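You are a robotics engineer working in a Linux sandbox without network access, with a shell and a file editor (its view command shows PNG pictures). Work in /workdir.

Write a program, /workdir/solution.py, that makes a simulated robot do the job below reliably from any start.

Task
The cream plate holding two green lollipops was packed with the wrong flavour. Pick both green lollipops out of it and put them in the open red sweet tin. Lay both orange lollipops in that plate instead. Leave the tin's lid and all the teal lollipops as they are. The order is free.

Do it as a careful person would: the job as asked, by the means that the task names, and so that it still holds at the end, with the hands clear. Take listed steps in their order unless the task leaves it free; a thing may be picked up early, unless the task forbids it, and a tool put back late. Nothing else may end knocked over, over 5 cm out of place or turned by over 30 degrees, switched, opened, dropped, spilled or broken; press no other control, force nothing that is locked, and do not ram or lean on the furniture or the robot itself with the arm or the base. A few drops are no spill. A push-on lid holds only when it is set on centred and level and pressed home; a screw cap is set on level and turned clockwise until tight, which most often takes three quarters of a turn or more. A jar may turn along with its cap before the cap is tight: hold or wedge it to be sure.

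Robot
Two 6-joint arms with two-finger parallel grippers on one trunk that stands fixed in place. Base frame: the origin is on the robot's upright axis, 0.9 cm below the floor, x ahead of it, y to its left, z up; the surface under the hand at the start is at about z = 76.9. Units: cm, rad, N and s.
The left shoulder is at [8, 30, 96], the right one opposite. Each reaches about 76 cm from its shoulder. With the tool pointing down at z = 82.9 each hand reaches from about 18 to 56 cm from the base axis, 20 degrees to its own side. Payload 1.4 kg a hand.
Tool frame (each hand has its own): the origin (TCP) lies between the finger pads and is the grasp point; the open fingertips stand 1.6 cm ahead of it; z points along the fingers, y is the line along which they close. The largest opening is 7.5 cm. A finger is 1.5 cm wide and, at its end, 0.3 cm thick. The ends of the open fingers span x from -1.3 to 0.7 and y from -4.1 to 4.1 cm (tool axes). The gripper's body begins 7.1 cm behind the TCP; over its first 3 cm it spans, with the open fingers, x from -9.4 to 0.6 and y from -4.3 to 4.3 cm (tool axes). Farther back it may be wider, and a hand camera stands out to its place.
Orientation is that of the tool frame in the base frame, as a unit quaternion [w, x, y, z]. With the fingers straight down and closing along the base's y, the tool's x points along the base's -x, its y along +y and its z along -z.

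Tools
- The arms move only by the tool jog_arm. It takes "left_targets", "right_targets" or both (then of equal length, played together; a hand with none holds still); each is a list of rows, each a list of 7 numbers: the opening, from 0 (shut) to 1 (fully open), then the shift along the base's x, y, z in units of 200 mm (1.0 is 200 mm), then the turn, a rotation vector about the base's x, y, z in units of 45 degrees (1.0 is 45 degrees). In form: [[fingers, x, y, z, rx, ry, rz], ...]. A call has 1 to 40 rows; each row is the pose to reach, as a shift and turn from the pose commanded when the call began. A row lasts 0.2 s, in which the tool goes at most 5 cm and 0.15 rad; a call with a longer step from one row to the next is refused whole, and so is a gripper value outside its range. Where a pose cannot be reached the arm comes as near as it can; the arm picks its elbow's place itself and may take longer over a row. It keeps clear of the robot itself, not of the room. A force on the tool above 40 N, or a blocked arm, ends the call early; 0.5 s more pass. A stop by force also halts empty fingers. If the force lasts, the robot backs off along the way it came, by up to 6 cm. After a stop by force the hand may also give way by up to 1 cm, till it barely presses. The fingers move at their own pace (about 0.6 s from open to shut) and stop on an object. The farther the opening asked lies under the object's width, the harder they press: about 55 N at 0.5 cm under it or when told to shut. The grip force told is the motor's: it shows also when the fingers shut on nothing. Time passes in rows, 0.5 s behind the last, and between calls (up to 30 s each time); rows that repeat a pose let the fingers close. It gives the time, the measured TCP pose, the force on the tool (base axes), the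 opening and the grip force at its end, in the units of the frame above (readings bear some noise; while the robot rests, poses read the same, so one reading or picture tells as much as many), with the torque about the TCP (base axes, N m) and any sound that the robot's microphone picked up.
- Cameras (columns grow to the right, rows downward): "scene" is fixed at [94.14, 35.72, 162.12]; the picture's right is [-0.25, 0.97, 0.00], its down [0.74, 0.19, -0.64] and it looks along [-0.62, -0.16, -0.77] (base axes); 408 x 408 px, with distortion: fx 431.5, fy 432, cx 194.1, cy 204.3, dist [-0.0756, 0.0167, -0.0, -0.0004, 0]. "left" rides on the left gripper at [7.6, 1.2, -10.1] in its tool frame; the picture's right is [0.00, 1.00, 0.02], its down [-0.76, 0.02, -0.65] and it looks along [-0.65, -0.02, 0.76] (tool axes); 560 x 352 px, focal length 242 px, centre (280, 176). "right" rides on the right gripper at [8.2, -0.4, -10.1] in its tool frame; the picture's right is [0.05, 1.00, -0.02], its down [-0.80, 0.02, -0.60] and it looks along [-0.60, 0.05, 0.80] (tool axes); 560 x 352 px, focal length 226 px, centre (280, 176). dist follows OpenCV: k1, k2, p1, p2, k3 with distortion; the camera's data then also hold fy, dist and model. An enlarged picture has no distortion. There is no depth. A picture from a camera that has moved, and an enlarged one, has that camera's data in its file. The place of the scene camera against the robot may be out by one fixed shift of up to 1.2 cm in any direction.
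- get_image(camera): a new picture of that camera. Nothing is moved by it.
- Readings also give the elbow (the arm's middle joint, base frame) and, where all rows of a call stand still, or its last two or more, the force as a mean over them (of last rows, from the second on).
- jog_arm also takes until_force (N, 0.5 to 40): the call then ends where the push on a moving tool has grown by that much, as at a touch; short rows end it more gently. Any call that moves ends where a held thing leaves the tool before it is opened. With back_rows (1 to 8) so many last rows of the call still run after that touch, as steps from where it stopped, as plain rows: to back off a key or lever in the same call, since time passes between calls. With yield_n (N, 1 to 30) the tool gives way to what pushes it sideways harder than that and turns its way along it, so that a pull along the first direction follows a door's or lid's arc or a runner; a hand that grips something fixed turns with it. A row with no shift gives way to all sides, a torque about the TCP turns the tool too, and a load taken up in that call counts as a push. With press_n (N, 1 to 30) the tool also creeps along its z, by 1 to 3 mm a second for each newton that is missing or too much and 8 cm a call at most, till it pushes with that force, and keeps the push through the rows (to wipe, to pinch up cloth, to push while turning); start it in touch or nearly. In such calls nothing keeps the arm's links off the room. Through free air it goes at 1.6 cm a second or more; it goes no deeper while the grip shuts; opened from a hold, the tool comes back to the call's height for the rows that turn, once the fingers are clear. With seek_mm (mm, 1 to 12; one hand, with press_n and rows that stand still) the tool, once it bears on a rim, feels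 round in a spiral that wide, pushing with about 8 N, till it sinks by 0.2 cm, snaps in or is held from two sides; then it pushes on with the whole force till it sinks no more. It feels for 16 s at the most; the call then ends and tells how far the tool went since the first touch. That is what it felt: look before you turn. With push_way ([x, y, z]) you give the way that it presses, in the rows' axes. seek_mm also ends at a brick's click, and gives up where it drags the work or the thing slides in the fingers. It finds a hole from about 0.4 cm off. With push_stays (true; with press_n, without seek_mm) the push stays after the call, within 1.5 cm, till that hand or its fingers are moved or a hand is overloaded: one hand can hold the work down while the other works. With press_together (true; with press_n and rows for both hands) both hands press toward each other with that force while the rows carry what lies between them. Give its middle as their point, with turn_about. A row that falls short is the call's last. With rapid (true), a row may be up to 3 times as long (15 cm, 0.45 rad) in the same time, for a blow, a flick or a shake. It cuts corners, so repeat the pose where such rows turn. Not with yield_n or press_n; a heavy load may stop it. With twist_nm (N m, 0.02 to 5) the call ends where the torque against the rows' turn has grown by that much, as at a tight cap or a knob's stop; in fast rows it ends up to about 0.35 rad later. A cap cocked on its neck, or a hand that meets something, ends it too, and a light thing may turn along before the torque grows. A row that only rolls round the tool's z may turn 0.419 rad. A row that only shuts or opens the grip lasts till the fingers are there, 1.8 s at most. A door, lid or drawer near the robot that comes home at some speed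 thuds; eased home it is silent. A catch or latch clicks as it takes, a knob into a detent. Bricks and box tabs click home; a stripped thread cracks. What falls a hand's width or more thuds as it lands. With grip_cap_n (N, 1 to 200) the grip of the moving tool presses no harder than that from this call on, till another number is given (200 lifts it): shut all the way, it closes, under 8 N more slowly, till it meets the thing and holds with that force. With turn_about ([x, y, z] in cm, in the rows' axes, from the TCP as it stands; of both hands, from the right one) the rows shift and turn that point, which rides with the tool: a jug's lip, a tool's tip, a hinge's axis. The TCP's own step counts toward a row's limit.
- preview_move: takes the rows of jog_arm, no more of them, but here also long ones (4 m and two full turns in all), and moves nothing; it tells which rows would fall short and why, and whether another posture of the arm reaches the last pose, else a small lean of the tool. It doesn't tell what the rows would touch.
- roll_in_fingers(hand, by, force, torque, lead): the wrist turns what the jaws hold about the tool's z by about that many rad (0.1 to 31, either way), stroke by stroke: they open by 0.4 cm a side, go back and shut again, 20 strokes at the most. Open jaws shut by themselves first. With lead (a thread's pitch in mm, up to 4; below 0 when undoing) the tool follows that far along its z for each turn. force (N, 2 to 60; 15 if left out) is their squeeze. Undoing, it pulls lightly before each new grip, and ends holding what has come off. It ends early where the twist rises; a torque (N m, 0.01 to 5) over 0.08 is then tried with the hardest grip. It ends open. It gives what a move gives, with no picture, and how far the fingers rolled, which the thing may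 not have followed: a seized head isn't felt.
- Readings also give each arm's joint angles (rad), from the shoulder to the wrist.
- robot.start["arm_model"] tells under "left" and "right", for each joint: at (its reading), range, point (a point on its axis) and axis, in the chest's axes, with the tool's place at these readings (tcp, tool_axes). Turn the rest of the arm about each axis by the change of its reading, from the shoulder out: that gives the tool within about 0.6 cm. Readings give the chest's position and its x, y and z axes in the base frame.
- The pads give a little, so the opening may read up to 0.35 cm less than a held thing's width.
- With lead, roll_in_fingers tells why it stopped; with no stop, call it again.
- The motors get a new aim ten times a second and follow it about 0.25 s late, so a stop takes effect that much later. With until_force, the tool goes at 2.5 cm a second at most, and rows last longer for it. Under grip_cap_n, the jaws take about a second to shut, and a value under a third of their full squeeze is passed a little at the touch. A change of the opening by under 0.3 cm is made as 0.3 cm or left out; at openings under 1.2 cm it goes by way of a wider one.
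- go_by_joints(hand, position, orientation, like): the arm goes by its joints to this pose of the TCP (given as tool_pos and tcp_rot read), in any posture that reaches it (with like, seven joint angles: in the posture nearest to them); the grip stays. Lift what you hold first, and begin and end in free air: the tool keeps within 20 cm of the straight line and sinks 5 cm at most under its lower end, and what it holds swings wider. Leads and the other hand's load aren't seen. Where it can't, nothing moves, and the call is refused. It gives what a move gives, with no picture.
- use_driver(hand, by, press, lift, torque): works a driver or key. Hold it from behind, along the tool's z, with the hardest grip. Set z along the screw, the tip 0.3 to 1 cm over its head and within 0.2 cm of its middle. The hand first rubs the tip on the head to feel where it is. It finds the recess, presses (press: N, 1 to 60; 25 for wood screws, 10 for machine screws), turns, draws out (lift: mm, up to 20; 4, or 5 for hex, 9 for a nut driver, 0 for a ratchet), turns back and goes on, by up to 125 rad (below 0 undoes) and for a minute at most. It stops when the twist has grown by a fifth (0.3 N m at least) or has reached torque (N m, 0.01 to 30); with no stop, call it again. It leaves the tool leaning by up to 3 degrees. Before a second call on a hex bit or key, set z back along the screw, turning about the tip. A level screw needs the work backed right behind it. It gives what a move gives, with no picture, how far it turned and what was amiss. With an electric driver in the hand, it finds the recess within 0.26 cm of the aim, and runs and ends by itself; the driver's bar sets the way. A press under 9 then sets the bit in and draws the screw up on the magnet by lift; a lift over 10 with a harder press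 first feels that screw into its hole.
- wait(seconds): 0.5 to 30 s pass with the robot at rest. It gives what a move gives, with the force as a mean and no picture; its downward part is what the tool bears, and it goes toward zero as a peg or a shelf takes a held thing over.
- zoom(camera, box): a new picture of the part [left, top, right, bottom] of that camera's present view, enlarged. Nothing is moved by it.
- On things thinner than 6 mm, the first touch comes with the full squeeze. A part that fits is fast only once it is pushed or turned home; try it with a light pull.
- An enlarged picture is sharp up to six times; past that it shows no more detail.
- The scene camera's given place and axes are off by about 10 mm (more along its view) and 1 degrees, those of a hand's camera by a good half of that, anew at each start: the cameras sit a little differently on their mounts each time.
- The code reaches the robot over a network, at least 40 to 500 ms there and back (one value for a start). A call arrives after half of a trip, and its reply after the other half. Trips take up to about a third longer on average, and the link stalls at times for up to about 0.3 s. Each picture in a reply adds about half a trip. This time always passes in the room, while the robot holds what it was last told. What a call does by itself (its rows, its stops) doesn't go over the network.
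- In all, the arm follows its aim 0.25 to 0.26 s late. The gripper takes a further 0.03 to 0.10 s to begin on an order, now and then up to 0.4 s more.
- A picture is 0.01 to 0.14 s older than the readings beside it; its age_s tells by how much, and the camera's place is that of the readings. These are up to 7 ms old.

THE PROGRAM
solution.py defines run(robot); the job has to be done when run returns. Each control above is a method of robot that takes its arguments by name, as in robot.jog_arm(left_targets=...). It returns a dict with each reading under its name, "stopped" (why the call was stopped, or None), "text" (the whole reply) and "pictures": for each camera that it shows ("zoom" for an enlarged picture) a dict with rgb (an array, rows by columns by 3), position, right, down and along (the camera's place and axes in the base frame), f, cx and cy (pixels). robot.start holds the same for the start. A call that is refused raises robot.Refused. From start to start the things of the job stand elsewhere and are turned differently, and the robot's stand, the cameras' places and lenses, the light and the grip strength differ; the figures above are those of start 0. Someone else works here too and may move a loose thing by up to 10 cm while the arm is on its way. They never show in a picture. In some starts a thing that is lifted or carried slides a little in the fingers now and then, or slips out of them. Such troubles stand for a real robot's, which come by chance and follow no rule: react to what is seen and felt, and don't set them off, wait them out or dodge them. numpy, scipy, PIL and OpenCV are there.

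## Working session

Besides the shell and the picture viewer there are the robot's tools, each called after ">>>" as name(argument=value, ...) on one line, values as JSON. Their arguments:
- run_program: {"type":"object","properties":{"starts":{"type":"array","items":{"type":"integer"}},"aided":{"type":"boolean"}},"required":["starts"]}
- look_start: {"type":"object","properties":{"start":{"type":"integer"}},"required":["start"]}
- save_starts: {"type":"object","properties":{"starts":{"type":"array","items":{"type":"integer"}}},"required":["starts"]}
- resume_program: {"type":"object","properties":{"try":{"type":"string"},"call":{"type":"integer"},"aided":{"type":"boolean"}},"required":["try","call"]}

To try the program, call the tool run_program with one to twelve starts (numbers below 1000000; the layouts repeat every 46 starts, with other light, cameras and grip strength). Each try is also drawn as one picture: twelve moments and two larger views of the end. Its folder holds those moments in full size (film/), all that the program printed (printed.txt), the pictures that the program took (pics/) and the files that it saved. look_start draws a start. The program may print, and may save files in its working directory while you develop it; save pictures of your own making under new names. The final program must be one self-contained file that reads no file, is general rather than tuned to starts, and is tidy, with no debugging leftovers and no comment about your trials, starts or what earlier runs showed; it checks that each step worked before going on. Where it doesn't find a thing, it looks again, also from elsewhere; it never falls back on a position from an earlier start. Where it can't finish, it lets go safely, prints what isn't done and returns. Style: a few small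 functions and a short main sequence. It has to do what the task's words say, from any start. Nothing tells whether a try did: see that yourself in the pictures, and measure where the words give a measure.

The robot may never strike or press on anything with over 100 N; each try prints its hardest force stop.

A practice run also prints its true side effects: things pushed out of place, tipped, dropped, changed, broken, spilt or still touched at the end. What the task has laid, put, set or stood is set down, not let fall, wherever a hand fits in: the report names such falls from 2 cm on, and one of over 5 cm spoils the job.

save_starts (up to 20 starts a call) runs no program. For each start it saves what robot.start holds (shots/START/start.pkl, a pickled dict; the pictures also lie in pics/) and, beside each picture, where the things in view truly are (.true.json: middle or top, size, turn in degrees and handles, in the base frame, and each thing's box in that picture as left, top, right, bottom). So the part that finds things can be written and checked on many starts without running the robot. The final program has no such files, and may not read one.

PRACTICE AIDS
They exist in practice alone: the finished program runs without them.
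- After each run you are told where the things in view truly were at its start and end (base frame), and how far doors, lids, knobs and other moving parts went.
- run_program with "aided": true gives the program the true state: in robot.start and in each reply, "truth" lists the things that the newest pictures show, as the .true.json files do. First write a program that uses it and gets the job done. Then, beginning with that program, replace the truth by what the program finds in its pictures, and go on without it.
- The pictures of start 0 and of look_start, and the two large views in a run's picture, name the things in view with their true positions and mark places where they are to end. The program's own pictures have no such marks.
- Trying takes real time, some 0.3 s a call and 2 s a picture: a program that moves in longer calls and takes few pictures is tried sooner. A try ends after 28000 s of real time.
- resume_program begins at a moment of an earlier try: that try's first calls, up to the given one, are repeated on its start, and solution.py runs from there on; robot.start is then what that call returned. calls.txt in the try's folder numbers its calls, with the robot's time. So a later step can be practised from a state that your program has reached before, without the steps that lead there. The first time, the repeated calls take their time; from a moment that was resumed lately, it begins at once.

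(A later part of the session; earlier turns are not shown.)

```bash
cd /workdir && cat dev/build.sh && cat dev/dbg.py && sed -n 1,420p dev/main.py
```

```text
#!/bin/bash
# build.sh debug|final
cd /workdir
if [ "$1" = final ]; then grep -v '  #D$' dev/main.py > solution.py; else cp dev/main.py solution.py; fi
python3 -m py_compile solution.py && wc -l solution.py
import numpy as np, cv2, pickle
np.set_printoptions(precision=2,suppress=True,linewidth=200)
S=dict(truth=None,t=0,fits=[],trace=[],robot=None); put=None
class Proxy:
    def __init__(s,r): s._r=r; s.start=r.start; s.Refused=r.Refused
    def __getattr__(s,n):
        f=getattr(s._r,n)
        def call(**k):
            r=f(**k); S['t']=r.get('t',S['t'])
            if r.get('truth') and r.get('pictures'): S['truth']=r['truth']
            if r.get('sound'): say('SOUND',r['sound'])
            return r
        return call
def start(r):
    S.update(truth=None,t=0,fits=[],trace=[],aided='truth' in r.start,log=open('log.txt','w')); S['robot']=Proxy(r); return S['robot']
def say(*a):
    if S.get('log'): print('%5.0f'%S['t'],*a,file=S['log'],flush=True)
    else: print(*a)
def stopped(r): say('STOPPED',[l for l in r['text'].split('\n') if not l.startswith(('left_','right_','chest','t:','right joints','left joints'))])
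def fit(view,name,q,pose):
    from scipy.spatial.transform import Rotation as Ro
    im=(np.nan_to_num(view.rgb,nan=.5)*255).astype(np.uint8).copy(); R=Ro.from_euler('ZYX',pose[3:]).as_matrix()
    if name in('plate','tin'):
        r,z=(12,3.4) if name=='plate' else (7.3,8); a=np.linspace(0,6.28,40); P=np.c_[r*np.cos(a),r*np.sin(a),z+0*a]
    else: P=np.array([(-5.35,-2.72,0),(-5.35,2.72,0),(1.05,2.72,0),(1.05,-2.72,0),(5.35,0,0),(2.7,0,0)])
    for u in view.project(pose[:3]+P@R.T): cv2.circle(im,tuple(int(round(x)) for x in np.clip(u,-99,9999)),3,(255,0,255),-1)
    k=min(264/im.shape[1],166/im.shape[0]); im=cv2.resize(im,None,fx=k,fy=k,interpolation=cv2.INTER_AREA); o=np.zeros((166,264,3),np.uint8); o[:im.shape[0],:im.shape[1]]=im[:166,:264,::-1]
    cv2.putText(o,'%.0f %s %.2f'%(S['t'],name,q),(2,12),0,0.45,(0,255,255),1); S['fits'].append((S['t'],name,q,o,view.rgb.shape))
def trace(arm,tip,first=False):
    if first: S['trace']=[]
    S['trace'].append('%.1f/%.1f/%.1f'%(arm.tip[2]-tip[2],np.hypot(*(arm.tip-tip)[:2]),arm.push))
def quality(): return 'q %.2f'%S['fits'][-1][2]
def flush(): return ' '.join(S['trace'][-7:])
def held(arm,head):
    if not S['aided']: return ''
    S['robot'].get_image(camera=arm.hand); L=[t for t in S['truth'] if t['name']=='lollipop']
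    if not L: return 'none'
    hd=lambda t:np.array(t['centre'])-2.15*np.array([np.cos(np.radians(t['yaw'])),np.sin(np.radians(t['yaw'])),0])
    p=arm.tip+arm.R@head; t=min(L,key=lambda t:np.linalg.norm(hd(t)-p)); T=[x for x in S['truth'] if x['name']=='sweet tin']
    s=f"| true-head {hd(t)-p} yaw {t['yaw']} tilt {t['tilt']}"
    if T and np.hypot(*(hd(t)-T[0]['centre'])[:2])<7: s+=f" in tin {hd(t)-T[0]['centre']+[0,0,4]}"
    return s
def world(camera,w):
    f=lambda L:[(*np.round(p[:3],1).tolist(),round(np.degrees(p[3]))%360) for p in L]
    say('WORLD',camera,'plate',w.plate,'tin',w.tin,round(np.degrees(w.pile_yaw)),'g',f(w.green),'o',f(w.orange),'free',len(w.free))
def end():
    L=[f[3] for f in S['fits']]
    pickle.dump([(t,n,q,cv2.imencode('.jpg',o)[1],sh) for t,n,q,o,sh in S['fits']],open('fits.pkl','wb'))
    print('t',S['t'])
"""Moves the green lollipops from the plate into the tin and lays the orange ones in the plate.

Lengths are in cm and angles in rad. A pose is (x, y, z, yaw, pitch, roll); a lollipop's yaw points
from its wrapper to the end of its stick. Lollipops are taken by the stick.
"""
import cv2
import numpy as np
from scipy.spatial.transform import Rotation
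import sys; sys.path.insert(0, '/workdir/dev'); import dbg  #D

UP = np.array([0.0, 0.0, 1.0])
RNG = np.random.default_rng(0)

# The robot. Points on the hand are in the tool frame.
DOWN = np.diag([-1.0, 1.0, -1.0])
SHOULDER = {"left": np.array([6.0, 30.0, 96.0]), "right": np.array([6.0, -30.0, 96.0])}
UPPER_ARM, FOREARM, WRIST, STRETCHED, ROLL_LIMIT = 26.4, 25.2, 7.4, 51.0, 2.03
TIP = np.array([0.1, 0.0, 1.6])
TIP_TO_WRIST = np.array([-4.5, 0.0, -18.23])
TIP_TO_CAMERA = np.array([8.0, 0.0, -11.6])
WIDE = 7.5
# Balls (x, y, z, radius) that cover the camera, the gripper's body and the fingers.
HULL = np.array([(8.3, 0, -10.2, 2.0), (4, 0, -11, 1.5)]
                + [(x, y, -7.1, 0.8) for x in (-9.4, -4.4, 0.6) for y in (-4.5, 0, 4.5)]
                + [(x * s, y * (0.8 + 2.8 * s), 1.6 - 8.7 * s, 0)
                   for x in (-8, 0.7) for y in (-1, 1) for s in (0.35, 0.55, 0.75)])

# The things. Places on a lollipop are counted from its middle toward the end of its stick.
HEAD_AT, GRIP_AT, THICKNESS = -2.15, 2.7, 0.8
PLATE_RADIUS, PLATE_HEIGHT = 12.0, 3.4
TIN_RADIUS, TIN_HEIGHT = 7.3, 8.0
PILE_HEIGHT, PILE_OFFSET = 4.4, 1.8
CARRY_HEIGHT = 16.0
# First and last hue in degrees, and the saturations between which a pixel comes to count.
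COLOURS = {"orange": (15, 42, 0.4, 0.7), "green": (66, 118, 0.25, 0.55),
           "teal": (165, 215, 0.45, 0.7), "red": (-30, 17, 0.35, 0.6)}
WORK_AREA = np.array([53.0, -3.0, 76.0])


# ---------------------------------------------------------------- geometry

def turn(order, *angles):
    angles = np.stack(np.broadcast_arrays(*angles), -1).astype(float)
    return Rotation.from_euler(order, angles.reshape(-1, len(order))).as_matrix().reshape(angles.shape[:-1] + (3, 3))


def heading(yaw):
    return np.stack([np.cos(yaw), np.sin(yaw), np.zeros_like(yaw)], -1)


def wrap(angle):
    return (angle + np.pi) % (2 * np.pi) - np.pi


def ramp(x, low, high):
    return np.clip((x - low) / (high - low), 0, 1)


def apart(a, b):
    return np.linalg.norm(a[..., :2] - b[..., :2], axis=-1)


def at_height(point, z):
    return np.append(point[:2], z)


def along(pose, distance):
    return pose[..., :3] + distance * heading(pose[..., 3])


def grid(middle, half_x, half_y, step):
    x, y = np.meshgrid(np.arange(-half_x, half_x + step / 2, step), np.arange(-half_y, half_y + step / 2, step))
    return middle[:3] + np.stack([x, y, 0 * x], -1)


def hand_rotation(yaw, lean):
    """The tool's axes over a stick of that yaw; a lean is (half turn, forward tilt, side tilt)."""
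    lean = np.asarray(lean)
    return turn("ZXY", yaw + lean[..., 0], lean[..., 2], -lean[..., 1]) @ DOWN


def posture(hand, tip, R):
    """Swing, pitch, side and roll angle and the wrist's radius of an arm with its fingertips there."""
    wrist = tip + R @ TIP_TO_WRIST - SHOULDER[hand]
    swing = np.arctan2(wrist[..., 1], wrist[..., 0])
    M = turn("Z", -swing) @ R @ DOWN
    return np.stack([swing, np.arctan2(M[..., 0, 2], M[..., 2, 2]), np.arcsin(np.clip(-M[..., 1, 2], -1, 1)),
                     np.arctan2(M[..., 1, 0], M[..., 1, 1]), np.hypot(wrist[..., 0], wrist[..., 1])], -1)


def farthest(hand, z, R, pitch):
    """The largest radius of the wrist that the elbow and the wrist's pitch joint allow."""
    height = z + (R @ TIP_TO_WRIST)[..., 2] - SHOULDER[hand][2] + WRIST * np.cos(pitch)
    straight = np.sqrt(np.maximum(STRETCHED ** 2 - height ** 2, 0))
    rise = np.minimum(0.15 - pitch, np.arcsin(np.clip(height / STRETCHED, -1, 1)))
    bent = np.sqrt(np.maximum(UPPER_ARM ** 2 - (height - FOREARM * np.sin(rise)) ** 2, 0)) + FOREARM * np.cos(rise)
    return 2.0 - WRIST * np.sin(pitch) + np.minimum(straight, bent)


def spare_reach(hand, tip, R):
    _, pitch, _, roll, radius = np.moveaxis(posture(hand, tip, R), -1, 0)
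    return np.where((np.abs(roll) < ROLL_LIMIT - 0.08) & (radius > 17), farthest(hand, tip[..., 2], R, pitch) - radius, -99.0)


# ---------------------------------------------------------------- seeing

class View:
    """A picture with its camera. What is hidden or out of the picture reads as NaN."""

    def __init__(self, picture, shift=0.0, hidden=None):
        self.rgb = picture["rgb"][..., :3].astype(np.float32) / 255
        if hidden is not None:
            self.rgb[hidden] = np.nan
        self.position = np.array(picture["position"], float) + shift
        self.axes = np.array([picture["right"], picture["down"], picture["along"]], float)
        self.focal = np.array([picture["f"], picture.get("fy", picture["f"])])
        self.centre = np.array([picture["cx"], picture["cy"]]) - 0.5
        self.dist = picture.get("dist", np.zeros(5))

    def project(self, points):
        local = (points - self.position) @ self.axes.T
        xy = local[..., :2] / np.maximum(local[..., 2:], 1e-3)
        r2 = np.minimum((xy ** 2).sum(-1, keepdims=True), 1.5)
        return xy * (1 + self.dist[0] * r2 + self.dist[1] * r2 ** 2) * self.focal + self.centre

    def sample(self, points, image=None):
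        pixels = np.clip(self.project(points), -9, 9999).astype(np.float32)
        return cv2.remap(self.rgb if image is None else image, pixels, None, cv2.INTER_LINEAR, borderValue=[np.nan] * 4)

    def pixels_per_cm(self, point):
        return self.focal[0] / np.linalg.norm(point[:3] - self.position)

    def blurred(self, point, size):
        return cv2.GaussianBlur(self.rgb, (0, 0), max(0.5, size * self.pixels_per_cm(point)))

    def slide(self, points, z):
        """Where the lines of sight to these points are at height z."""
        rays = points - self.position
        return self.position + rays * (z - self.position[2]) / rays[..., 2:]


def likeness(rgb, colour):
    first, last, pale, full = COLOURS[colour]
    hue, saturation, value = cv2.split(cv2.cvtColor(np.nan_to_num(rgb), cv2.COLOR_RGB2HSV))
    saturation *= 1 + 0.3 * ramp(value, 0.9, 1)  # overexposure pales a colour
    inside = (last - first) / 2 - np.abs((hue - (first + last) / 2 + 180) % 360 - 180)
    like = ramp(inside, -5, 2) * ramp(saturation, pale, full) * ramp(value, 0.05, 0.12)
    return np.where(np.isnan(rgb[..., 0]), np.float32(np.nan), like)


def placed(poses, points):
    return poses[:, None, :3] + points @ turn("ZYX", *poses[:, 3:].T).transpose(0, 2, 1)


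def fit(view, score, guess, spread, rounds=20, tries=200):
    """Cross-entropy search for the pose that scores best. Height is searched along the line of sight."""
    ray = guess[:3] - view.position
    axes = np.diag(np.array(spread, float))
    axes[2, :2] = spread[2] * ray[:2] / min(ray[2], -0.3 * np.linalg.norm(ray))
    mean, cov = np.zeros(6), np.eye(6)
    for _ in range(rounds):
        steps = RNG.multivariate_normal(mean, cov, tries)
        scores = score(guess + steps @ axes) - 0.01 * (steps[:, [2, 4, 5]] ** 2).sum(1)
        best = steps[np.argsort(-scores)[:tries // 10]]
        cov = 0.5 * cov + 0.5 * (best - mean).T @ (best - mean) / len(best)
        mean = best.mean(0)
    pose = guess + mean @ axes
    return score(pose[None])[0], pose


def lollipop_probes():
    """Rows of eight points: inside and outside the wrapper, on and beside its print, on and beside the stick."""
    s = np.linspace(-1, 1, 8)

    def row(x, y):
        return np.stack(np.broadcast_arrays(x, y, 0 * s), -1)

    def outline(gap):
        return [row(HEAD_AT + side * (3.2 + gap), 2.2 * s) for side in (-1, 1)] + \
               [row(HEAD_AT + 2.7 * s, side * (2.72 + gap)) for side in (-1, 1)]

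    def marks(lines, radius):
        return [row(x, width * s) for x, width in zip(lines, (2.3, 1.8, 1.6, 2.3))] + \
               [row(radius * np.cos(2.75 * s + a) - 1.7, radius * np.sin(2.75 * s + a)) for a in (0, 0.4)]

    points = np.concatenate(outline(-0.15) + outline(-0.9) + outline(0.15) + outline(0.7)
                            + marks((-4.75, -3.5, -0.4, 0.5), 0.72) + marks((-4.25, -2.85, -0.8, 0.05), 1.05)
                            + [row(3.2 + 1.8 * s, y) for y in (0, -0.33, 0.33)])
    points[:, 2] = 0.4 * ramp(np.abs(points[:, 0] - HEAD_AT), 2.7, 1.2) * ramp(np.abs(points[:, 1]), 2.7, 1.2)
    return points


def lollipop_score(view, colour, near):
    rgb, probes = view.blurred(near, 0.09), lollipop_probes()
    maps = np.dstack([likeness(rgb, colour), np.log(rgb.min(2) + 0.08)])

    def score(poses):
        like, light = np.moveaxis(view.sample(placed(poses, probes), maps).reshape(len(poses), -1, 8, 2), -1, 0)
        wrapper = np.nan_to_num(like[:, :8] - like[:, 8:16], nan=0.2).mean((1, 2))
        marks = np.nan_to_num(np.tanh((light[:, 16:22] - light[:, 22:28]) / 0.3) * like[:, 22:28]).mean((1, 2))
        flanks = np.nan_to_num(np.tanh((light[:, 28:29] - light[:, 29:]) / 0.15)).mean(2)
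        return wrapper + 0.6 * marks + 0.2 * np.maximum(flanks.min(1), -0.6 * flanks.max(1))
    return score


def densest(like, ground):
    """The middle of the strongest wrapper-sized patch in a map over a grid of 0.25 cm, or None."""
    density = cv2.GaussianBlur(like, (0, 0), 6)
    return ground[np.unravel_index(density.argmax(), density.shape)] if density.max() > 0.22 else None


def find_lollipops(view, colour, near, reach, doubt):
    """Poses of the lollipops of that colour round a place whose height is known to within doubt."""
    ground = grid(near, reach, reach, 0.25)
    like = np.nan_to_num(likeness(view.sample(ground), colour))
    score, found = lollipop_score(view, colour, near), []
    for _ in range(4):
        head = densest(like, ground)
        if head is None:
            break
        spread = (1.2, 1.2, doubt, 0.4, 0.07, 0.07)
        quality, pose = max((fit(view, score, np.r_[head - HEAD_AT * heading(yaw), yaw, 0, 0], spread)
                             for yaw in np.arange(6) * np.pi / 3), key=lambda result: result[0])
        dbg.fit(view, colour, quality, pose)  #D
        if quality > 0.8 and all(apart(along(pose, HEAD_AT), along(other, HEAD_AT)) > 2 for other in found):
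            found.append(pose)
        local = (view.slide(ground, pose[2]) - along(pose, HEAD_AT)) @ turn("Z", pose[3])
        like[(np.abs(local[..., :2]) < (3.8, 3.2)).all(-1) | (apart(ground, head) < 1.5)] = 0
    return found


ROUND = heading(np.linspace(0, 2 * np.pi, 40, endpoint=False))


def circle(view, foot, radius, z, gap):
    """Points of a level circle, set off to the outside by gap as the camera sees it."""
    points = radius * ROUND + z * UP
    outward = np.cross(points + foot[:3] - view.position, np.cross(UP, ROUND))
    return points + gap * outward / np.linalg.norm(outward, axis=1, keepdims=True)


def contrast(a, b):
    return np.nan_to_num(np.tanh(np.abs(a - b).max(-1) / 0.4), nan=0.3).mean(1)


def tin_score(view, foot):
    """An edge all round the rim, and a red wall on the camera's side."""
    rgb = view.blurred(foot, 0.06)
    maps = np.dstack([likeness(rgb, "red"), np.log(rgb + 0.04)])
    facing = ROUND @ (view.position - foot[:3]) > TIN_RADIUS
    probes = np.concatenate([circle(view, foot, TIN_RADIUS, z, gap)
                             for z in (TIN_HEIGHT, 0) for gap in (-0.15, 0.15, -0.9, 0.9)])

    def score(poses):
        seen = view.sample(placed(poses, probes), maps).reshape(len(poses), -1, len(ROUND), 4)
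        red = seen[..., 0][:, :, facing]
        wall = np.nan_to_num(red[:, [1, 3, 4, 6]] - red[:, [0, 2, 5, 7]], nan=0.1).sum((1, 2))
        return wall / (4 * max(facing.sum(), 8)) + contrast(seen[:, 0, :, 1:], seen[:, 1, :, 1:])
    return score


def plate_score(view, foot):
    """An edge all round the rim, and a dish that is lighter than what lies round it."""
    maps = np.log(view.blurred(foot, 0.08) + 0.04)
    probes = np.concatenate([circle(view, foot, PLATE_RADIUS, PLATE_HEIGHT, gap) for gap in (-0.2, 0.2, 0.8, 2)]
                            + [7.5 * ROUND + 1.8 * UP])

    def score(poses):
        seen = view.sample(placed(poses, probes), maps).reshape(len(poses), -1, len(ROUND), 3)
        light = seen[..., :2].mean(-1)
        dish = np.nan_to_num(np.tanh((light[:, [0, 4, 4]] - light[:, 1:4]) / 0.4), nan=0.2).mean((1, 2))
        return dish + contrast(seen[:, 0], seen[:, 1])
    return score


def find_vessel(view, name, near, reach, doubt, least=0.95):
    """The point on the table under the middle of the plate's or the tin's rim, within reach (x, y) of a place, or None."""
    scorer, height = (plate_score, PLATE_HEIGHT) if name == "plate" else (tin_score, TIN_HEIGHT)
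    seeds = np.pad(grid(near, *reach, 1.0).reshape(-1, 3), ((0, 0), (0, 3)))
    scores, results = scorer(view, near)(seeds), []
    spread = np.array([1, 1, doubt, 0, doubt / 30, doubt / 30])
    while len(results) < 4 and np.isfinite(scores).any():
        seed = seeds[scores.argmax()]
        scores[apart(seeds, seed) < 3] = -np.inf
        results.append(fit(view, scorer(view, seed), seed, spread, 14))
    pose = max(results, key=lambda result: result[0])[1]
    quality, pose = fit(view, scorer(view, pose), pose, spread / 2, 14)
    dbg.fit(view, name, quality, pose)  #D
    return placed(pose[None], height * UP[None])[0, 0] - height * UP if quality > least else None


def off_tin(view, tin, points):
    """How far from the middle of the tin's opening the lines of sight to these points pass."""
    return apart(view.slide(points, tin[2] + TIN_HEIGHT), tin)


def find_pile_yaw(view, tin):
    """The way the sticks in the tin point: away from the side where the teal wrappers are heaped."""
    points = grid(tin + 4 * UP, 7, 7, 0.25)
    points = points[(off_tin(view, tin, points) < 7) & (apart(points, tin) < 7)]
    teal = np.nan_to_num(likeness(view.sample(points[None]), "teal"))[0]
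    yaws = np.radians(np.arange(0, 360, 5))
    heaps = ramp(apart(points, tin - PILE_OFFSET * heading(yaws)[:, None]), 4.3, 3.3)
    heaps -= heaps.mean(1, keepdims=True)
    return yaws[np.argmax(heaps @ teal / (np.linalg.norm(heaps, axis=1) + 1e-6))]


def finger_mask(view, tip):
    """The dark shape that rises from the picture's lower edge to the fingertips."""
    grey = cv2.GaussianBlur(view.rgb.mean(2), (0, 0), 0.7)
    column, row = view.project(tip)
    rows, columns = np.indices(grey.shape)
    wedge = (rows > row - 50) & (np.abs(columns - column) < 130 + np.maximum(rows - row, 0))
    dark = wedge & (grey < 0.55 * np.percentile(grey[wedge & (rows < row + 30)], 70))
    labels = cv2.connectedComponents(dark.astype(np.uint8))[1]
    return dark & np.isin(labels, labels[-1])


def camera_error(view, fingers, tip, R):
    """How far, in the tool frame, a hand's camera sits from its given place, judged by the open fingertips."""
    rows, columns = np.nonzero(fingers)
    rays = []
    for side in (-1, 1):
        finger = np.abs(columns - view.project(tip)[0] - 65 * side) < 65
        if not finger.any():
            return np.zeros(3)
        top = rows[finger].min()
        pixel = np.array([columns[finger & (rows < top + 3)].mean(), top])
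        rays.append(np.append((pixel - view.centre) / view.focal, 1) @ view.axes @ R)
    lengths = np.linalg.lstsq(np.transpose(rays) * [-1, 1], [0, WIDE + 0.3, 0], rcond=None)[0]
    error = [0.5, 0, 0] - lengths @ rays / 2 - (view.position - tip) @ R
    dbg.say('camera error', error)  #D
    return error if np.linalg.norm(error) < 4 else np.zeros(3)


# ---------------------------------------------------------------- moving

class Arm:
    """One arm, moved by its fingertips: aim and aim_R are what it was told, tip and R what it reads."""

    def __init__(self, robot, hand):
        self.robot, self.hand, self.gap = robot, hand, WIDE
        self.home = np.array([27.0, 28.0 if hand == "left" else -28.0, 100.0])
        self.read(robot.start)
        self.aim, self.aim_R = self.tip, self.R
        self.camera_error, self.masks = np.zeros(3), {}

    def read(self, reply):
        self.R = Rotation.from_quat(np.roll(reply[self.hand + "_tcp_rot"], -1)).as_matrix()
        self.tip = reply[self.hand + "_tool_pos"] + self.R @ TIP
        self.opening = reply[self.hand + "_opening"]
        self.push = reply[self.hand + "_wrist_force"][2]

    def play(self, tips, Rs):
        start = self.aim - self.aim_R @ TIP
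        rows = [[self.gap / WIDE, *((tip - R @ TIP - start) / 20).tolist(),
                 *(Rotation.from_matrix(R @ self.aim_R.T).as_rotvec() / (np.pi / 4)).tolist()]
                for tip, R in zip(tips, Rs)]
        reply = self.robot.jog_arm(**{self.hand + "_targets": rows})
        self.read(reply)
        done = not reply["stopped"] and "out of reach" not in reply["text"]
        if not done: dbg.stopped(reply)  #D
        self.aim, self.aim_R = (tips[-1], Rs[-1]) if done else (self.tip, self.R)
        return done

    def move(self, tip, R=None, step=3.5):
        """Goes there with the arm's angles changing evenly, or as near as the arm reaches."""
        first = posture(self.hand, self.aim, self.aim_R)
        last = posture(self.hand, tip, self.aim_R if R is None else R)
        last[3] = np.clip(last[3], -ROLL_LIMIT, ROLL_LIMIT)
        swing, pitch, side, roll, radius = np.linspace(first, last, 400).T
        Rs = turn("ZYX", swing, pitch, side) @ turn("Z", roll) @ DOWN
        z = np.linspace(self.aim[2], tip[2], len(Rs))
        beyond = np.maximum(0, radius - farthest(self.hand, z, Rs, pitch))
        radius -= beyond - np.linspace(beyond[0], 0, len(Rs))
        tips = SHOULDER[self.hand] + radius[:, None] * heading(swing) - Rs @ TIP_TO_WRIST
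        tips[:, 2] = z
        effort = np.cumsum(np.maximum(np.linalg.norm(np.diff(tips, axis=0), axis=1) / step,
                                      np.abs(last - first)[:4].sum() / len(Rs) / 0.13) + 1e-6)
        rows = 1 + np.searchsorted(effort, np.linspace(0, effort[-1], int(effort[-1]) + 2)[1:])
        return all(self.play(tips[rows[i:i + 20]], Rs[rows[i:i + 20]]) for i in range(0, len(rows), 20))

    def travel(self, tip, R, height):
        """Goes there by way of a safe height."""
        for _ in range(3):
            if self.aim[2] < height - 0.5:
                self.move(at_height(self.aim, height))
        self.move(at_height(tip, max(tip[2], height)), R)
        if tip[2] < height:
            self.move(tip, R)

    def lower(self, tip, depth):
        """Steps down on that point until it touches or is so far below it. Tells whether it touched."""
        pushes = []
        dbg.trace(self, tip, True)  #D
        for _ in range(30):
            error = tip - self.tip
            drop = min(depth - error[2], 0.5 if error[2] > -2 else 1.0)
            if drop < 0.1:
                break
            moved = self.move(self.aim + np.append(0.7 * np.clip(error[:2], -0.7, 0.7), -max(drop, 0.25)))
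            dbg.trace(self, tip)  #D
            stuck = tip[2] - error[2] - self.tip[2] < 0.3
            if not moved or (len(pushes) > 1 and self.push > np.median(pushes) + (3 if stuck else 6)):
                return True
            pushes.append(self.push)
        return False

    def grip(self, gap):
        self.gap = gap
        self.play([self.aim] * 2, [self.aim_R] * 2)

    def holds(self):
        return self.opening > 0.06

    def park(self):
        if self.gap != WIDE or np.linalg.norm(self.aim - self.home) > 1:
            self.travel(self.home, DOWN, self.home[2] - 7)
            self.grip(WIDE)
```

```bash
cd /workdir && sed -n 420,900p dev/main.py
```

```text
    def look(self):
        picture = self.robot.get_image(camera=self.hand)["pictures"][self.hand]
        return View(picture, self.R @ self.camera_error, self.masks.get(self.gap))

    def calibrate(self):
        """Looks at its own fingers against the far wall, to learn where the camera sits and what they hide."""
        self.travel(self.home + [20, 0, 12], hand_rotation(0, (0, 1.15, 0)), self.home[2] - 7)
        for gap in (0, WIDE):
            self.grip(gap)
            view = self.look()
            fingers = finger_mask(view, self.tip)
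            self.masks[gap] = cv2.dilate(fingers.astype(np.uint8), np.ones((7, 7))) > 0
        self.camera_error = camera_error(view, fingers, self.tip, self.R)
        self.park()


def vantage(point, R, distance, height):
    """Where the fingertips are when the hand's camera sees the point from that distance, clear of the fingers."""
    tip = point[:3] - R @ (TIP_TO_CAMERA + distance * np.array([-0.42, 0, 0.91]))
    return at_height(tip, max(tip[2], point[2] + height))


# ---------------------------------------------------------------- planning

LEANS = np.radians([(half_turn, tilt, side) for half_turn in (0, 180) for tilt in (0, 10, 18, 25, 30, 35, 40, 45)
                    for side in (-45, -38, -30, -20, -10, 0, 10, 20, 30, 38, 45)])
LEAN_COST = (LEANS[:, 1] / 0.5) ** 2 + (LEANS[:, 2] / 0.4) ** 2 + (np.hypot(LEANS[:, 1], LEANS[:, 2]) / 0.62) ** 6
# The cost of setting a lollipop down under another lean than it was taken with, which leaves it aslant.
LEAN_CHANGE = np.abs(LEANS[:, None] - LEANS)
SLANT_COST = ((LEAN_CHANGE / (1, 0.17, 0.24)) ** 2).sum(-1) + 100 * (LEAN_CHANGE > (0, 0.27, 0.36)).any(-1)
IMPOSSIBLE = 60


def grip_point(pose):
    return along(pose, GRIP_AT) - THICKNESS / 2 * UP


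def crowding(world, tip, R):
    """The cost of having the hand near the table, the plate or the tin, or out beyond the things of the job."""
    points = tip[:, None] + (HULL[:, :3] - TIP) @ R.transpose(0, 2, 1)
    z, r = points[..., 2] - world.plate[2], apart(points, world.plate)
    plate = np.maximum(r - PLATE_RADIUS, z - np.interp(r, (5.5, 8, PLATE_RADIUS), (0.4, 2.1, PLATE_HEIGHT)))
    tin = np.maximum(np.abs(apart(points, world.tin) - TIN_RADIUS), z - TIN_HEIGHT)
    room = (np.minimum(z, np.minimum(plate, tin)) - HULL[:, 3]).min(-1)
    beyond = world.corner[1] - 10 - (points[..., 1] - HULL[:, 3]).min(-1)
    return 1.5 * np.maximum(0, 1.5 - room) ** 2 + 100 * (room < -0.3) + 0.5 * np.maximum(0, beyond)


def reach_costs(world, hand, poses):
    """[pose, lean]: the cost of having the hand at a lollipop's stick, and of lifting it out from there."""
    R = hand_rotation(poses[:, 3, None], LEANS)
    tip = np.broadcast_to(grip_point(poses)[:, None], R.shape[:-1])
    in_tin = apart(tip, world.tin) < TIN_RADIUS
    spare = np.minimum(spare_reach(hand, tip, R), spare_reach(hand, tip + (1.5 + 4 * in_tin[..., None]) * UP, R))
    blind = in_tin & (LEANS[:, 0] == 0)  # without the half turn the wrapper hides the tin from the camera
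    cost, within = np.full(spare.shape, 100.0), (spare > 0) & ~blind
    cost[within] = 0.15 * np.maximum(0, 2.5 - spare[within]) ** 2 + crowding(world, tip[within], R[within])
    return cost


def spot_costs(world, hand, spots):
    """[spot, lean]: the cost of setting down there. A spot is (x, y, z, yaw, its own cost)."""
    return reach_costs(world, hand, spots) + spots[:, 4, None] + 0.1 * LEAN_COST


def carry_costs(world, poses, spots):
    """[pose, hand, lean]: the cost of taking a lollipop with that hand and lean to the best of the spots."""
    return np.stack([reach_costs(world, hand, poses) + LEAN_COST + (SLANT_COST + spot_costs(world, hand, spots).min(0)).min(1)
                     for hand in SHOULDER], 1)


def tin_spots(world):
    """Level on top of the pile, wrapper on wrappers."""
    yaws = np.radians(np.arange(0, 360, 10))
    off = np.abs(wrap(yaws - world.pile_yaw))
    height = PILE_HEIGHT + THICKNESS * (max(0, 2 - len(world.green)) + 0.5)
    heads = world.tin + height * UP - PILE_OFFSET * 0.4 * (heading(world.pile_yaw) + heading(yaws))
    return np.column_stack([heads - HEAD_AT * heading(yaws), yaws, np.minimum((off / 0.5) ** 2 + (off / 0.7) ** 6, 40)])


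def overlap(spots, lollipops, discs=(), margin=0.0):
    """How much a lollipop on each spot, with the fingers at its stick, runs into other lollipops and (middle, radius) discs."""
    discs = list(discs) + [(along(pose, at), size) for pose in lollipops for at, size in ((HEAD_AT, 3.2), (2.5, 0.5), (4.8, 0.5))]
    return sum((np.maximum(0, size + radius + margin - apart(along(spots, at), middle)) ** 2
                for at, size in ((HEAD_AT, 3.2), (GRIP_AT, 1.6), (4.8, 0.8)) for middle, radius in discs), np.zeros(len(spots)))


def plate_spots(world):
    """On the plate's floor, to one side of its middle and clear of what lies there."""
    sides, yaws = (values.ravel() for values in np.meshgrid((-3, 0, 3), np.radians(np.arange(0, 360, 15))))
    spots = np.column_stack([world.plate + UP + heading(yaws) + sides[:, None] * heading(yaws + np.pi / 2), yaws])
    cost = 2.0 * (sides == 0) + 0.4 * overlap(spots, filter(world.in_plate, world.orange))
    return np.column_stack([spots, np.minimum(cost, 10)])


def table_spots(world, goal):
    """On the free table, from where a new grip takes the lollipop on to the goal."""
    spots = np.array([np.append(place, yaw) for place in world.free for yaw in np.radians(np.arange(0, 360, 30))]).reshape(-1, 4)
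    cost = 0.5 * overlap(spots, world.green + world.orange, [(world.plate, PLATE_RADIUS), (world.tin, TIN_RADIUS)], 3.5)
    cost += 2 + 0.02 * apart(spots, world.plate)
    best = np.argsort(cost)[:300]
    onward = carry_costs(world, spots[best] + (1.5, 0, 0, 0), goal).min((1, 2))
    return np.column_stack([spots[best], cost[best] + onward])


def spots_for(world, colour, place):
    goal = tin_spots(world) if colour == "green" else plate_spots(world)
    return table_spots(world, goal) if place == "table" else goal


def plan_pick(world, colour, pose, last=None):
    """The best (hand, lean, place) for carrying that lollipop, or None. It keeps to the last plan if that is nearly as good."""
    plans = {}
    for place in ("tin" if colour == "green" else "plate", "table"):
        if place != "table" or (min(plans.values()) > 4 and len(world.free)):
            costs = carry_costs(world, pose[None], spots_for(world, colour, place))[0]
            for hand, row in zip(SHOULDER, costs):
                row += sum(1.5 * (SLANT_COST[lean] < 2) for other, lean in world.tried if other == hand)
                plans.update({(hand, lean, place): cost for lean, cost in enumerate(row)})
    best = min(plans, key=lambda plan: plans[plan] - 1.5 * (plan == last))
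    if best != last: dbg.say('plan', colour, pose[:4], best, np.degrees(LEANS[best[1]]), 'cost %.1f' % plans[best])  #D
    return best if plans[best] < IMPOSSIBLE else None


def plan_put(world, hand, lean, spots):
    """The best of the spots for a lollipop held with that lean and the hand's rotation there, or None."""
    costs = spot_costs(world, hand, spots) + SLANT_COST[lean]
    spot, lean = np.unravel_index(costs.argmin(), costs.shape)
    dbg.put = "yaw %.0f lean %s cost %.1f" % (np.degrees(spots[spot, 3]), np.degrees(LEANS[lean]), costs.min())  #D
    return (spots[spot], hand_rotation(spots[spot, 3], LEANS[lean])) if costs.min() < IMPOSSIBLE else None


# ---------------------------------------------------------------- surveying

class World:
    """What is known of the table. The greens are those outside the tin; corner is the least x and y of the things."""

    def __init__(self):
        self.plate = self.tin = self.pile_yaw = self.corner = None
        self.green, self.orange, self.free, self.tried = [], [], [], []
        self.scene_error, self.tinned = np.zeros(3), 0

    def shift(self, error):
        """Moves everything to agree with what a hand's camera has seen, unless a thing itself must have moved."""
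        if apart(self.scene_error, -error) < 5.5:
            for point in [self.scene_error, self.plate, self.tin] + self.green + self.orange + self.free:
                point[:3] += error

    def in_plate(self, pose):
        return apart(along(pose, HEAD_AT), self.plate) < 9

    def all_found(self):
        return self.corner is not None and len(self.green) + self.tinned >= 2 and len(self.orange) >= 2

    def jobs(self):
        oranges = [] if any(map(self.in_plate, self.green)) else self.orange
        return [("green", pose) for pose in self.green] + [("orange", pose) for pose in oranges if not self.in_plate(pose)]

    def undone(self):
        checks = (("the plate was not found", self.plate is None), ("the tin was not found", self.tin is None),
                  ("not both green lollipops are in the tin", self.green or self.tinned < 2),
                  ("not both orange lollipops are in the plate", sum(map(self.in_plate, self.orange)) < 2))
        return [words for words, failed in checks if failed]


def close_up(robot, camera, shift, view, point):
    """An enlarged picture of the 22 cm round a point."""
    size, half = np.array(view.rgb.shape[1::-1]), 11 * view.pixels_per_cm(point)
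    middle = np.clip(view.project(point[:3]), 0, size)
    box = np.clip([middle - half, middle + half], 0, size).astype(int).ravel().tolist()
    return View(robot.zoom(camera=camera, box=box)["pictures"]["zoom"], shift)


def free_places(view, world):
    """Places on the table that are well in view, no farther out than the things of the job, and clear of the red lid."""
    places = grid(np.array([46, 3, world.plate[2] + THICKNESS / 2]), 10, 45, 5).reshape(-1, 3)
    red = likeness(view.sample(places[:, None] + np.concatenate([radius * ROUND for radius in (2, 4, 6, 8)])), "red")
    return list(places[((red < 0.7).mean(1) > 0.98) & (places[:, :2] > world.corner + (-5, 2)).all(1)
                       & (off_tin(view, world.tin, places) > TIN_RADIUS + 5)])


def look_over(robot, camera, world):
    """Adds to the world what one camera sees on the table."""
    shift, doubt = (world.scene_error, 0.2) if camera == "scene" else (0.0, 1.0)
    view = View(robot.get_image(camera=camera)["pictures"][camera], shift)
    area = WORK_AREA + shift
    for name in ("plate", "tin"):
        if camera == "scene" or getattr(world, name) is None:
            foot = find_vessel(view, name, area, (22, 56), doubt)
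            setattr(world, name, getattr(world, name) if foot is None else foot)
    if world.plate is None or world.tin is None:
        return
    ground = grid(at_height(area, world.plate[2] + THICKNESS), 29, 60, 0.25)
    for colour, poses in (("green", world.green), ("orange", world.orange)):
        like = np.nan_to_num(likeness(view.sample(ground), colour)) * (off_tin(view, world.tin, ground) > TIN_RADIUS)
        while len(poses) < 2 and (head := densest(like, ground)) is not None:
            least = 3 if camera == "scene" else 4.5
            for pose in find_lollipops(close_up(robot, camera, shift, view, head), colour, head, 8, doubt):
                if off_tin(view, world.tin, along(pose, HEAD_AT)) > TIN_RADIUS and \
                        all(apart(along(pose, HEAD_AT), along(other, HEAD_AT)) > least for other in poses):
                    poses.append(pose)
            like[apart(ground, head) < 7] = 0
    if world.corner is None:
        world.corner = np.min([thing[:2] for thing in [world.plate, world.tin] + world.orange], 0)
        world.corner[1] = min(world.corner[1], SHOULDER["right"][1])
        world.pile_yaw = find_pile_yaw(close_up(robot, camera, shift, view, world.tin + 4 * UP), world.tin)
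    world.free = world.free or free_places(view, world)
    dbg.world(camera, world)  #D


def survey(robot, arms, world):
    """Looks over the table with the hands out of the way; where something is missing, with the hands' cameras too."""
    for arm in arms.values():
        arm.park()
    world.green, world.orange, world.free = [], [], []
    look_over(robot, "scene", world)
    for arm, ahead in [(arm, ahead) for ahead in (0, 16) for arm in arms.values()]:
        if world.all_found():
            break
        arm.move(arm.home * [1, 0.6, 1] + [ahead, 0, 0])
        look_over(robot, arm.hand, world)
        arm.park()


# ---------------------------------------------------------------- carrying

def sight(arm, world, colour, pose):
    """That lollipop as the hand's camera sees it now, or None."""
    seen = find_lollipops(arm.look(), colour, pose, 13, 2.0)
    seen = [other for other in seen if apart(other, world.tin) > TIN_RADIUS and (colour == "green" or not world.in_plate(other))]
    return min(seen, key=lambda other: apart(other, pose), default=None)


def approach(arms, world, colour, pose):
    """Brings a hand over the lollipop, looking and planning anew until both agree. Gives the plan and the pose, or None."""
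    plan, close, pose = plan_pick(world, colour, pose), False, pose.copy()
    for _ in range(6):
        if plan is None:
            return None, None
        arm, R = arms[plan[0]], hand_rotation(pose[3], LEANS[plan[1]])
        low_finger = WIDE / 2 * abs(R[2, 1])
        if close:
            arm.move(vantage(pose, R, 17, 3 + low_finger), R)
        else:
            for other in arms.values():
                if other is not arm:
                    other.park()
            arm.travel(vantage(pose, R, 24, 9 + low_finger), R, world.plate[2] + 15)
        seen = sight(arm, world, colour, pose)
        if seen is None:
            break
        error = seen[:3] - pose[:3]
        dbg.say('  seen', 'close' if close else 'far', error, np.degrees([wrap(seen[3] - pose[3]), *seen[4:]]).round())  #D
        if world.in_plate(pose):
            world.shift(error)
        last, plan = plan, plan_pick(world, colour, seen, plan)
        steady = plan == last and abs(wrap(seen[3] - pose[3])) < 0.3
        if steady and close and np.linalg.norm(error) < 2:
            return plan, seen
        pose, close = seen, steady and (not close or np.linalg.norm(error) < 4)
    return plan, None


def take(arm, pose, lean):
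    """Pinches the stick with the fingertips on the surface and lifts it. Gives the wrapper's middle in the hand, or None."""
    R = hand_rotation(pose[3], LEANS[lean])
    point, arm.gap = grip_point(pose) + at_height(0.9 * R[2, 1] * R[:, 1], 0), 2.4
    low_finger = arm.gap / 2 * abs(R[2, 1])
    arm.move(point + (3.5 + low_finger) * UP, R)
    arm.lower(point + low_finger * UP, 2.0)
    arm.gap = 0
    arm.move(arm.aim + (0.15 - low_finger) * UP)
    arm.grip(0)
    dbg.say('  shut', (arm.tip - point) @ turn('Z', pose[3]), 'F', arm.push, dbg.flush())  #D
    stick = heading(pose[3])
    head = ((along(pose, HEAD_AT) - arm.tip) @ stick * stick + THICKNESS / 2 * UP) @ arm.R
    arm.move(at_height(arm.aim, point[2] + 4), step=2)
    dbg.say('  lifted', arm.opening, dbg.held(arm, head))  #D
    return head if arm.holds() else None


def droops(arm, view, lean):
    """Whether the wrapper has swung down in the fingers, which turns the stick's pale end out of its place."""
    stick, _, up = (arm.R @ hand_rotation(0, LEANS[lean]).T).T
    rgb = view.sample(arm.tip + 0.3 * up + np.linspace(1.4, 2.1, 8)[:, None, None] * stick
                      + np.linspace(-0.35, 0.35, 11)[:, None] * arm.R[:, 1])
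    paleness = np.nan_to_num(rgb.min(-1) / (rgb.max(-1) + 1e-3), nan=1)
    dbg.say('  pale %.2f' % np.percentile(paleness, 25, axis=0).max())  #D
    return np.percentile(paleness, 25, axis=0).max() < 0.55


def has_moved(robot, world, place):
    """Looks whether someone has moved the plate or the tin since the survey, and follows it if so."""
    view = View(robot.get_image(camera="scene")["pictures"]["scene"], world.scene_error)
    foot = getattr(world, place)
    seen = find_vessel(view, place, foot, (12, 12), 0.2, least=0.85)
    dbg.say('  scene', place, None if seen is None else seen - foot, dbg.quality())  #D
    if seen is None or apart(seen, foot) < 2:
        return False
    for point in [pose for pose in world.orange if place == "plate" and world.in_plate(pose)] + [foot]:
        point[:3] += seen - foot
    return True


def hover(arm, world, colour, lean, place, head):
    """Brings the lollipop over its spot, looking and planning anew until both agree. Gives the spot and the rotation, or None."""
    height = CARRY_HEIGHT
    for _ in range(6):
        put = plan_put(world, arm.hand, lean, spots_for(world, colour, place))
        if put is None or not arm.holds():
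            break
        spot, R = put
        over = at_height(along(spot, HEAD_AT) - R @ head, world.plate[2] + height)
        arm.travel(over, R, over[2])
        if place != "table" and height == CARRY_HEIGHT and has_moved(arm.robot, world, place):
            continue
        if place != "tin":
            return put
        view = arm.look()
        seen = find_vessel(view, "tin", world.tin, (6, 6), 1.2, least=0.72)
        dbg.say('  aim', height, None if seen is None else seen - world.tin, dbg.quality())  #D
        if seen is None or droops(arm, view, lean):
            break
        error = seen - world.tin
        world.shift(error)
        world.tin[:], spot[:3] = seen, spot[:3] + error
        if np.linalg.norm(error) < 1.5:
            if height < CARRY_HEIGHT:
                return put
            height = TIN_HEIGHT + 3.5
    return None


def set_down(arm, world, spot, R, head):
    """Lays the lollipop on that spot and lets go. Tells whether it was still in the hand by then."""
    tip, in_tin = along(spot, HEAD_AT) - R @ head, apart(spot, world.tin) < TIN_RADIUS
    if not in_tin:
        tip[2] = max(tip[2], grip_point(spot)[2])
        arm.travel(at_height(tip, world.plate[2] + 6), R, world.plate[2] + CARRY_HEIGHT)
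    if not arm.holds():
        return False
    dbg.say('  over', dbg.put, dbg.held(arm, head))  #D
    if arm.lower(tip, -0.45 if in_tin else 6):
        arm.move(arm.aim + 0.5 * UP)
    dbg.say('  down', arm.tip - tip, arm.opening, dbg.flush(), dbg.held(arm, head))  #D
    held = arm.holds()
    arm.grip(1.6)
    arm.move(at_height(arm.aim, world.plate[2] + 12), step=2)
    return held


def carry(arms, world, colour, pose):
    """Takes one lollipop to where it belongs, or to the table for a better grip, or else back. Tells whether that worked."""
    plan, pose = approach(arms, world, colour, pose)
    if plan is None:
        return False
    hand, lean, place = plan
    world.tried.append((hand, lean))
    arm = arms[hand]
    head = None if pose is None else take(arm, pose, lean)
    if head is None:
        return False
    put = hover(arm, world, colour, lean, place, head)
    if put is None and arm.holds():
        set_down(arm, world, pose, hand_rotation(pose[3], LEANS[lean]), head)
        return False
    done = put is not None and set_down(arm, world, *put, head)
    world.tinned += colour == "green" and apart(arm.tip, world.tin) < TIN_RADIUS
    return done


def run(robot):
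    robot = dbg.start(robot)  #D
    arms, world = {hand: Arm(robot, hand) for hand in SHOULDER}, World()
    for arm in arms.values():
        arm.calibrate()
    survey(robot, arms, world)
    misses = 0
    for _ in range(20):
        jobs = world.jobs()
        if not jobs or misses > 5:
            break
        if carry(arms, world, *jobs[misses % len(jobs)]):
            misses, world.tried = 0, []
        else:
            misses += 1
            dbg.say('MISS', misses)  #D
        survey(robot, arms, world)
    print("Not done: " + "; ".join(world.undone()) + "." if world.undone() else "Done.")
    dbg.end()  #D
```

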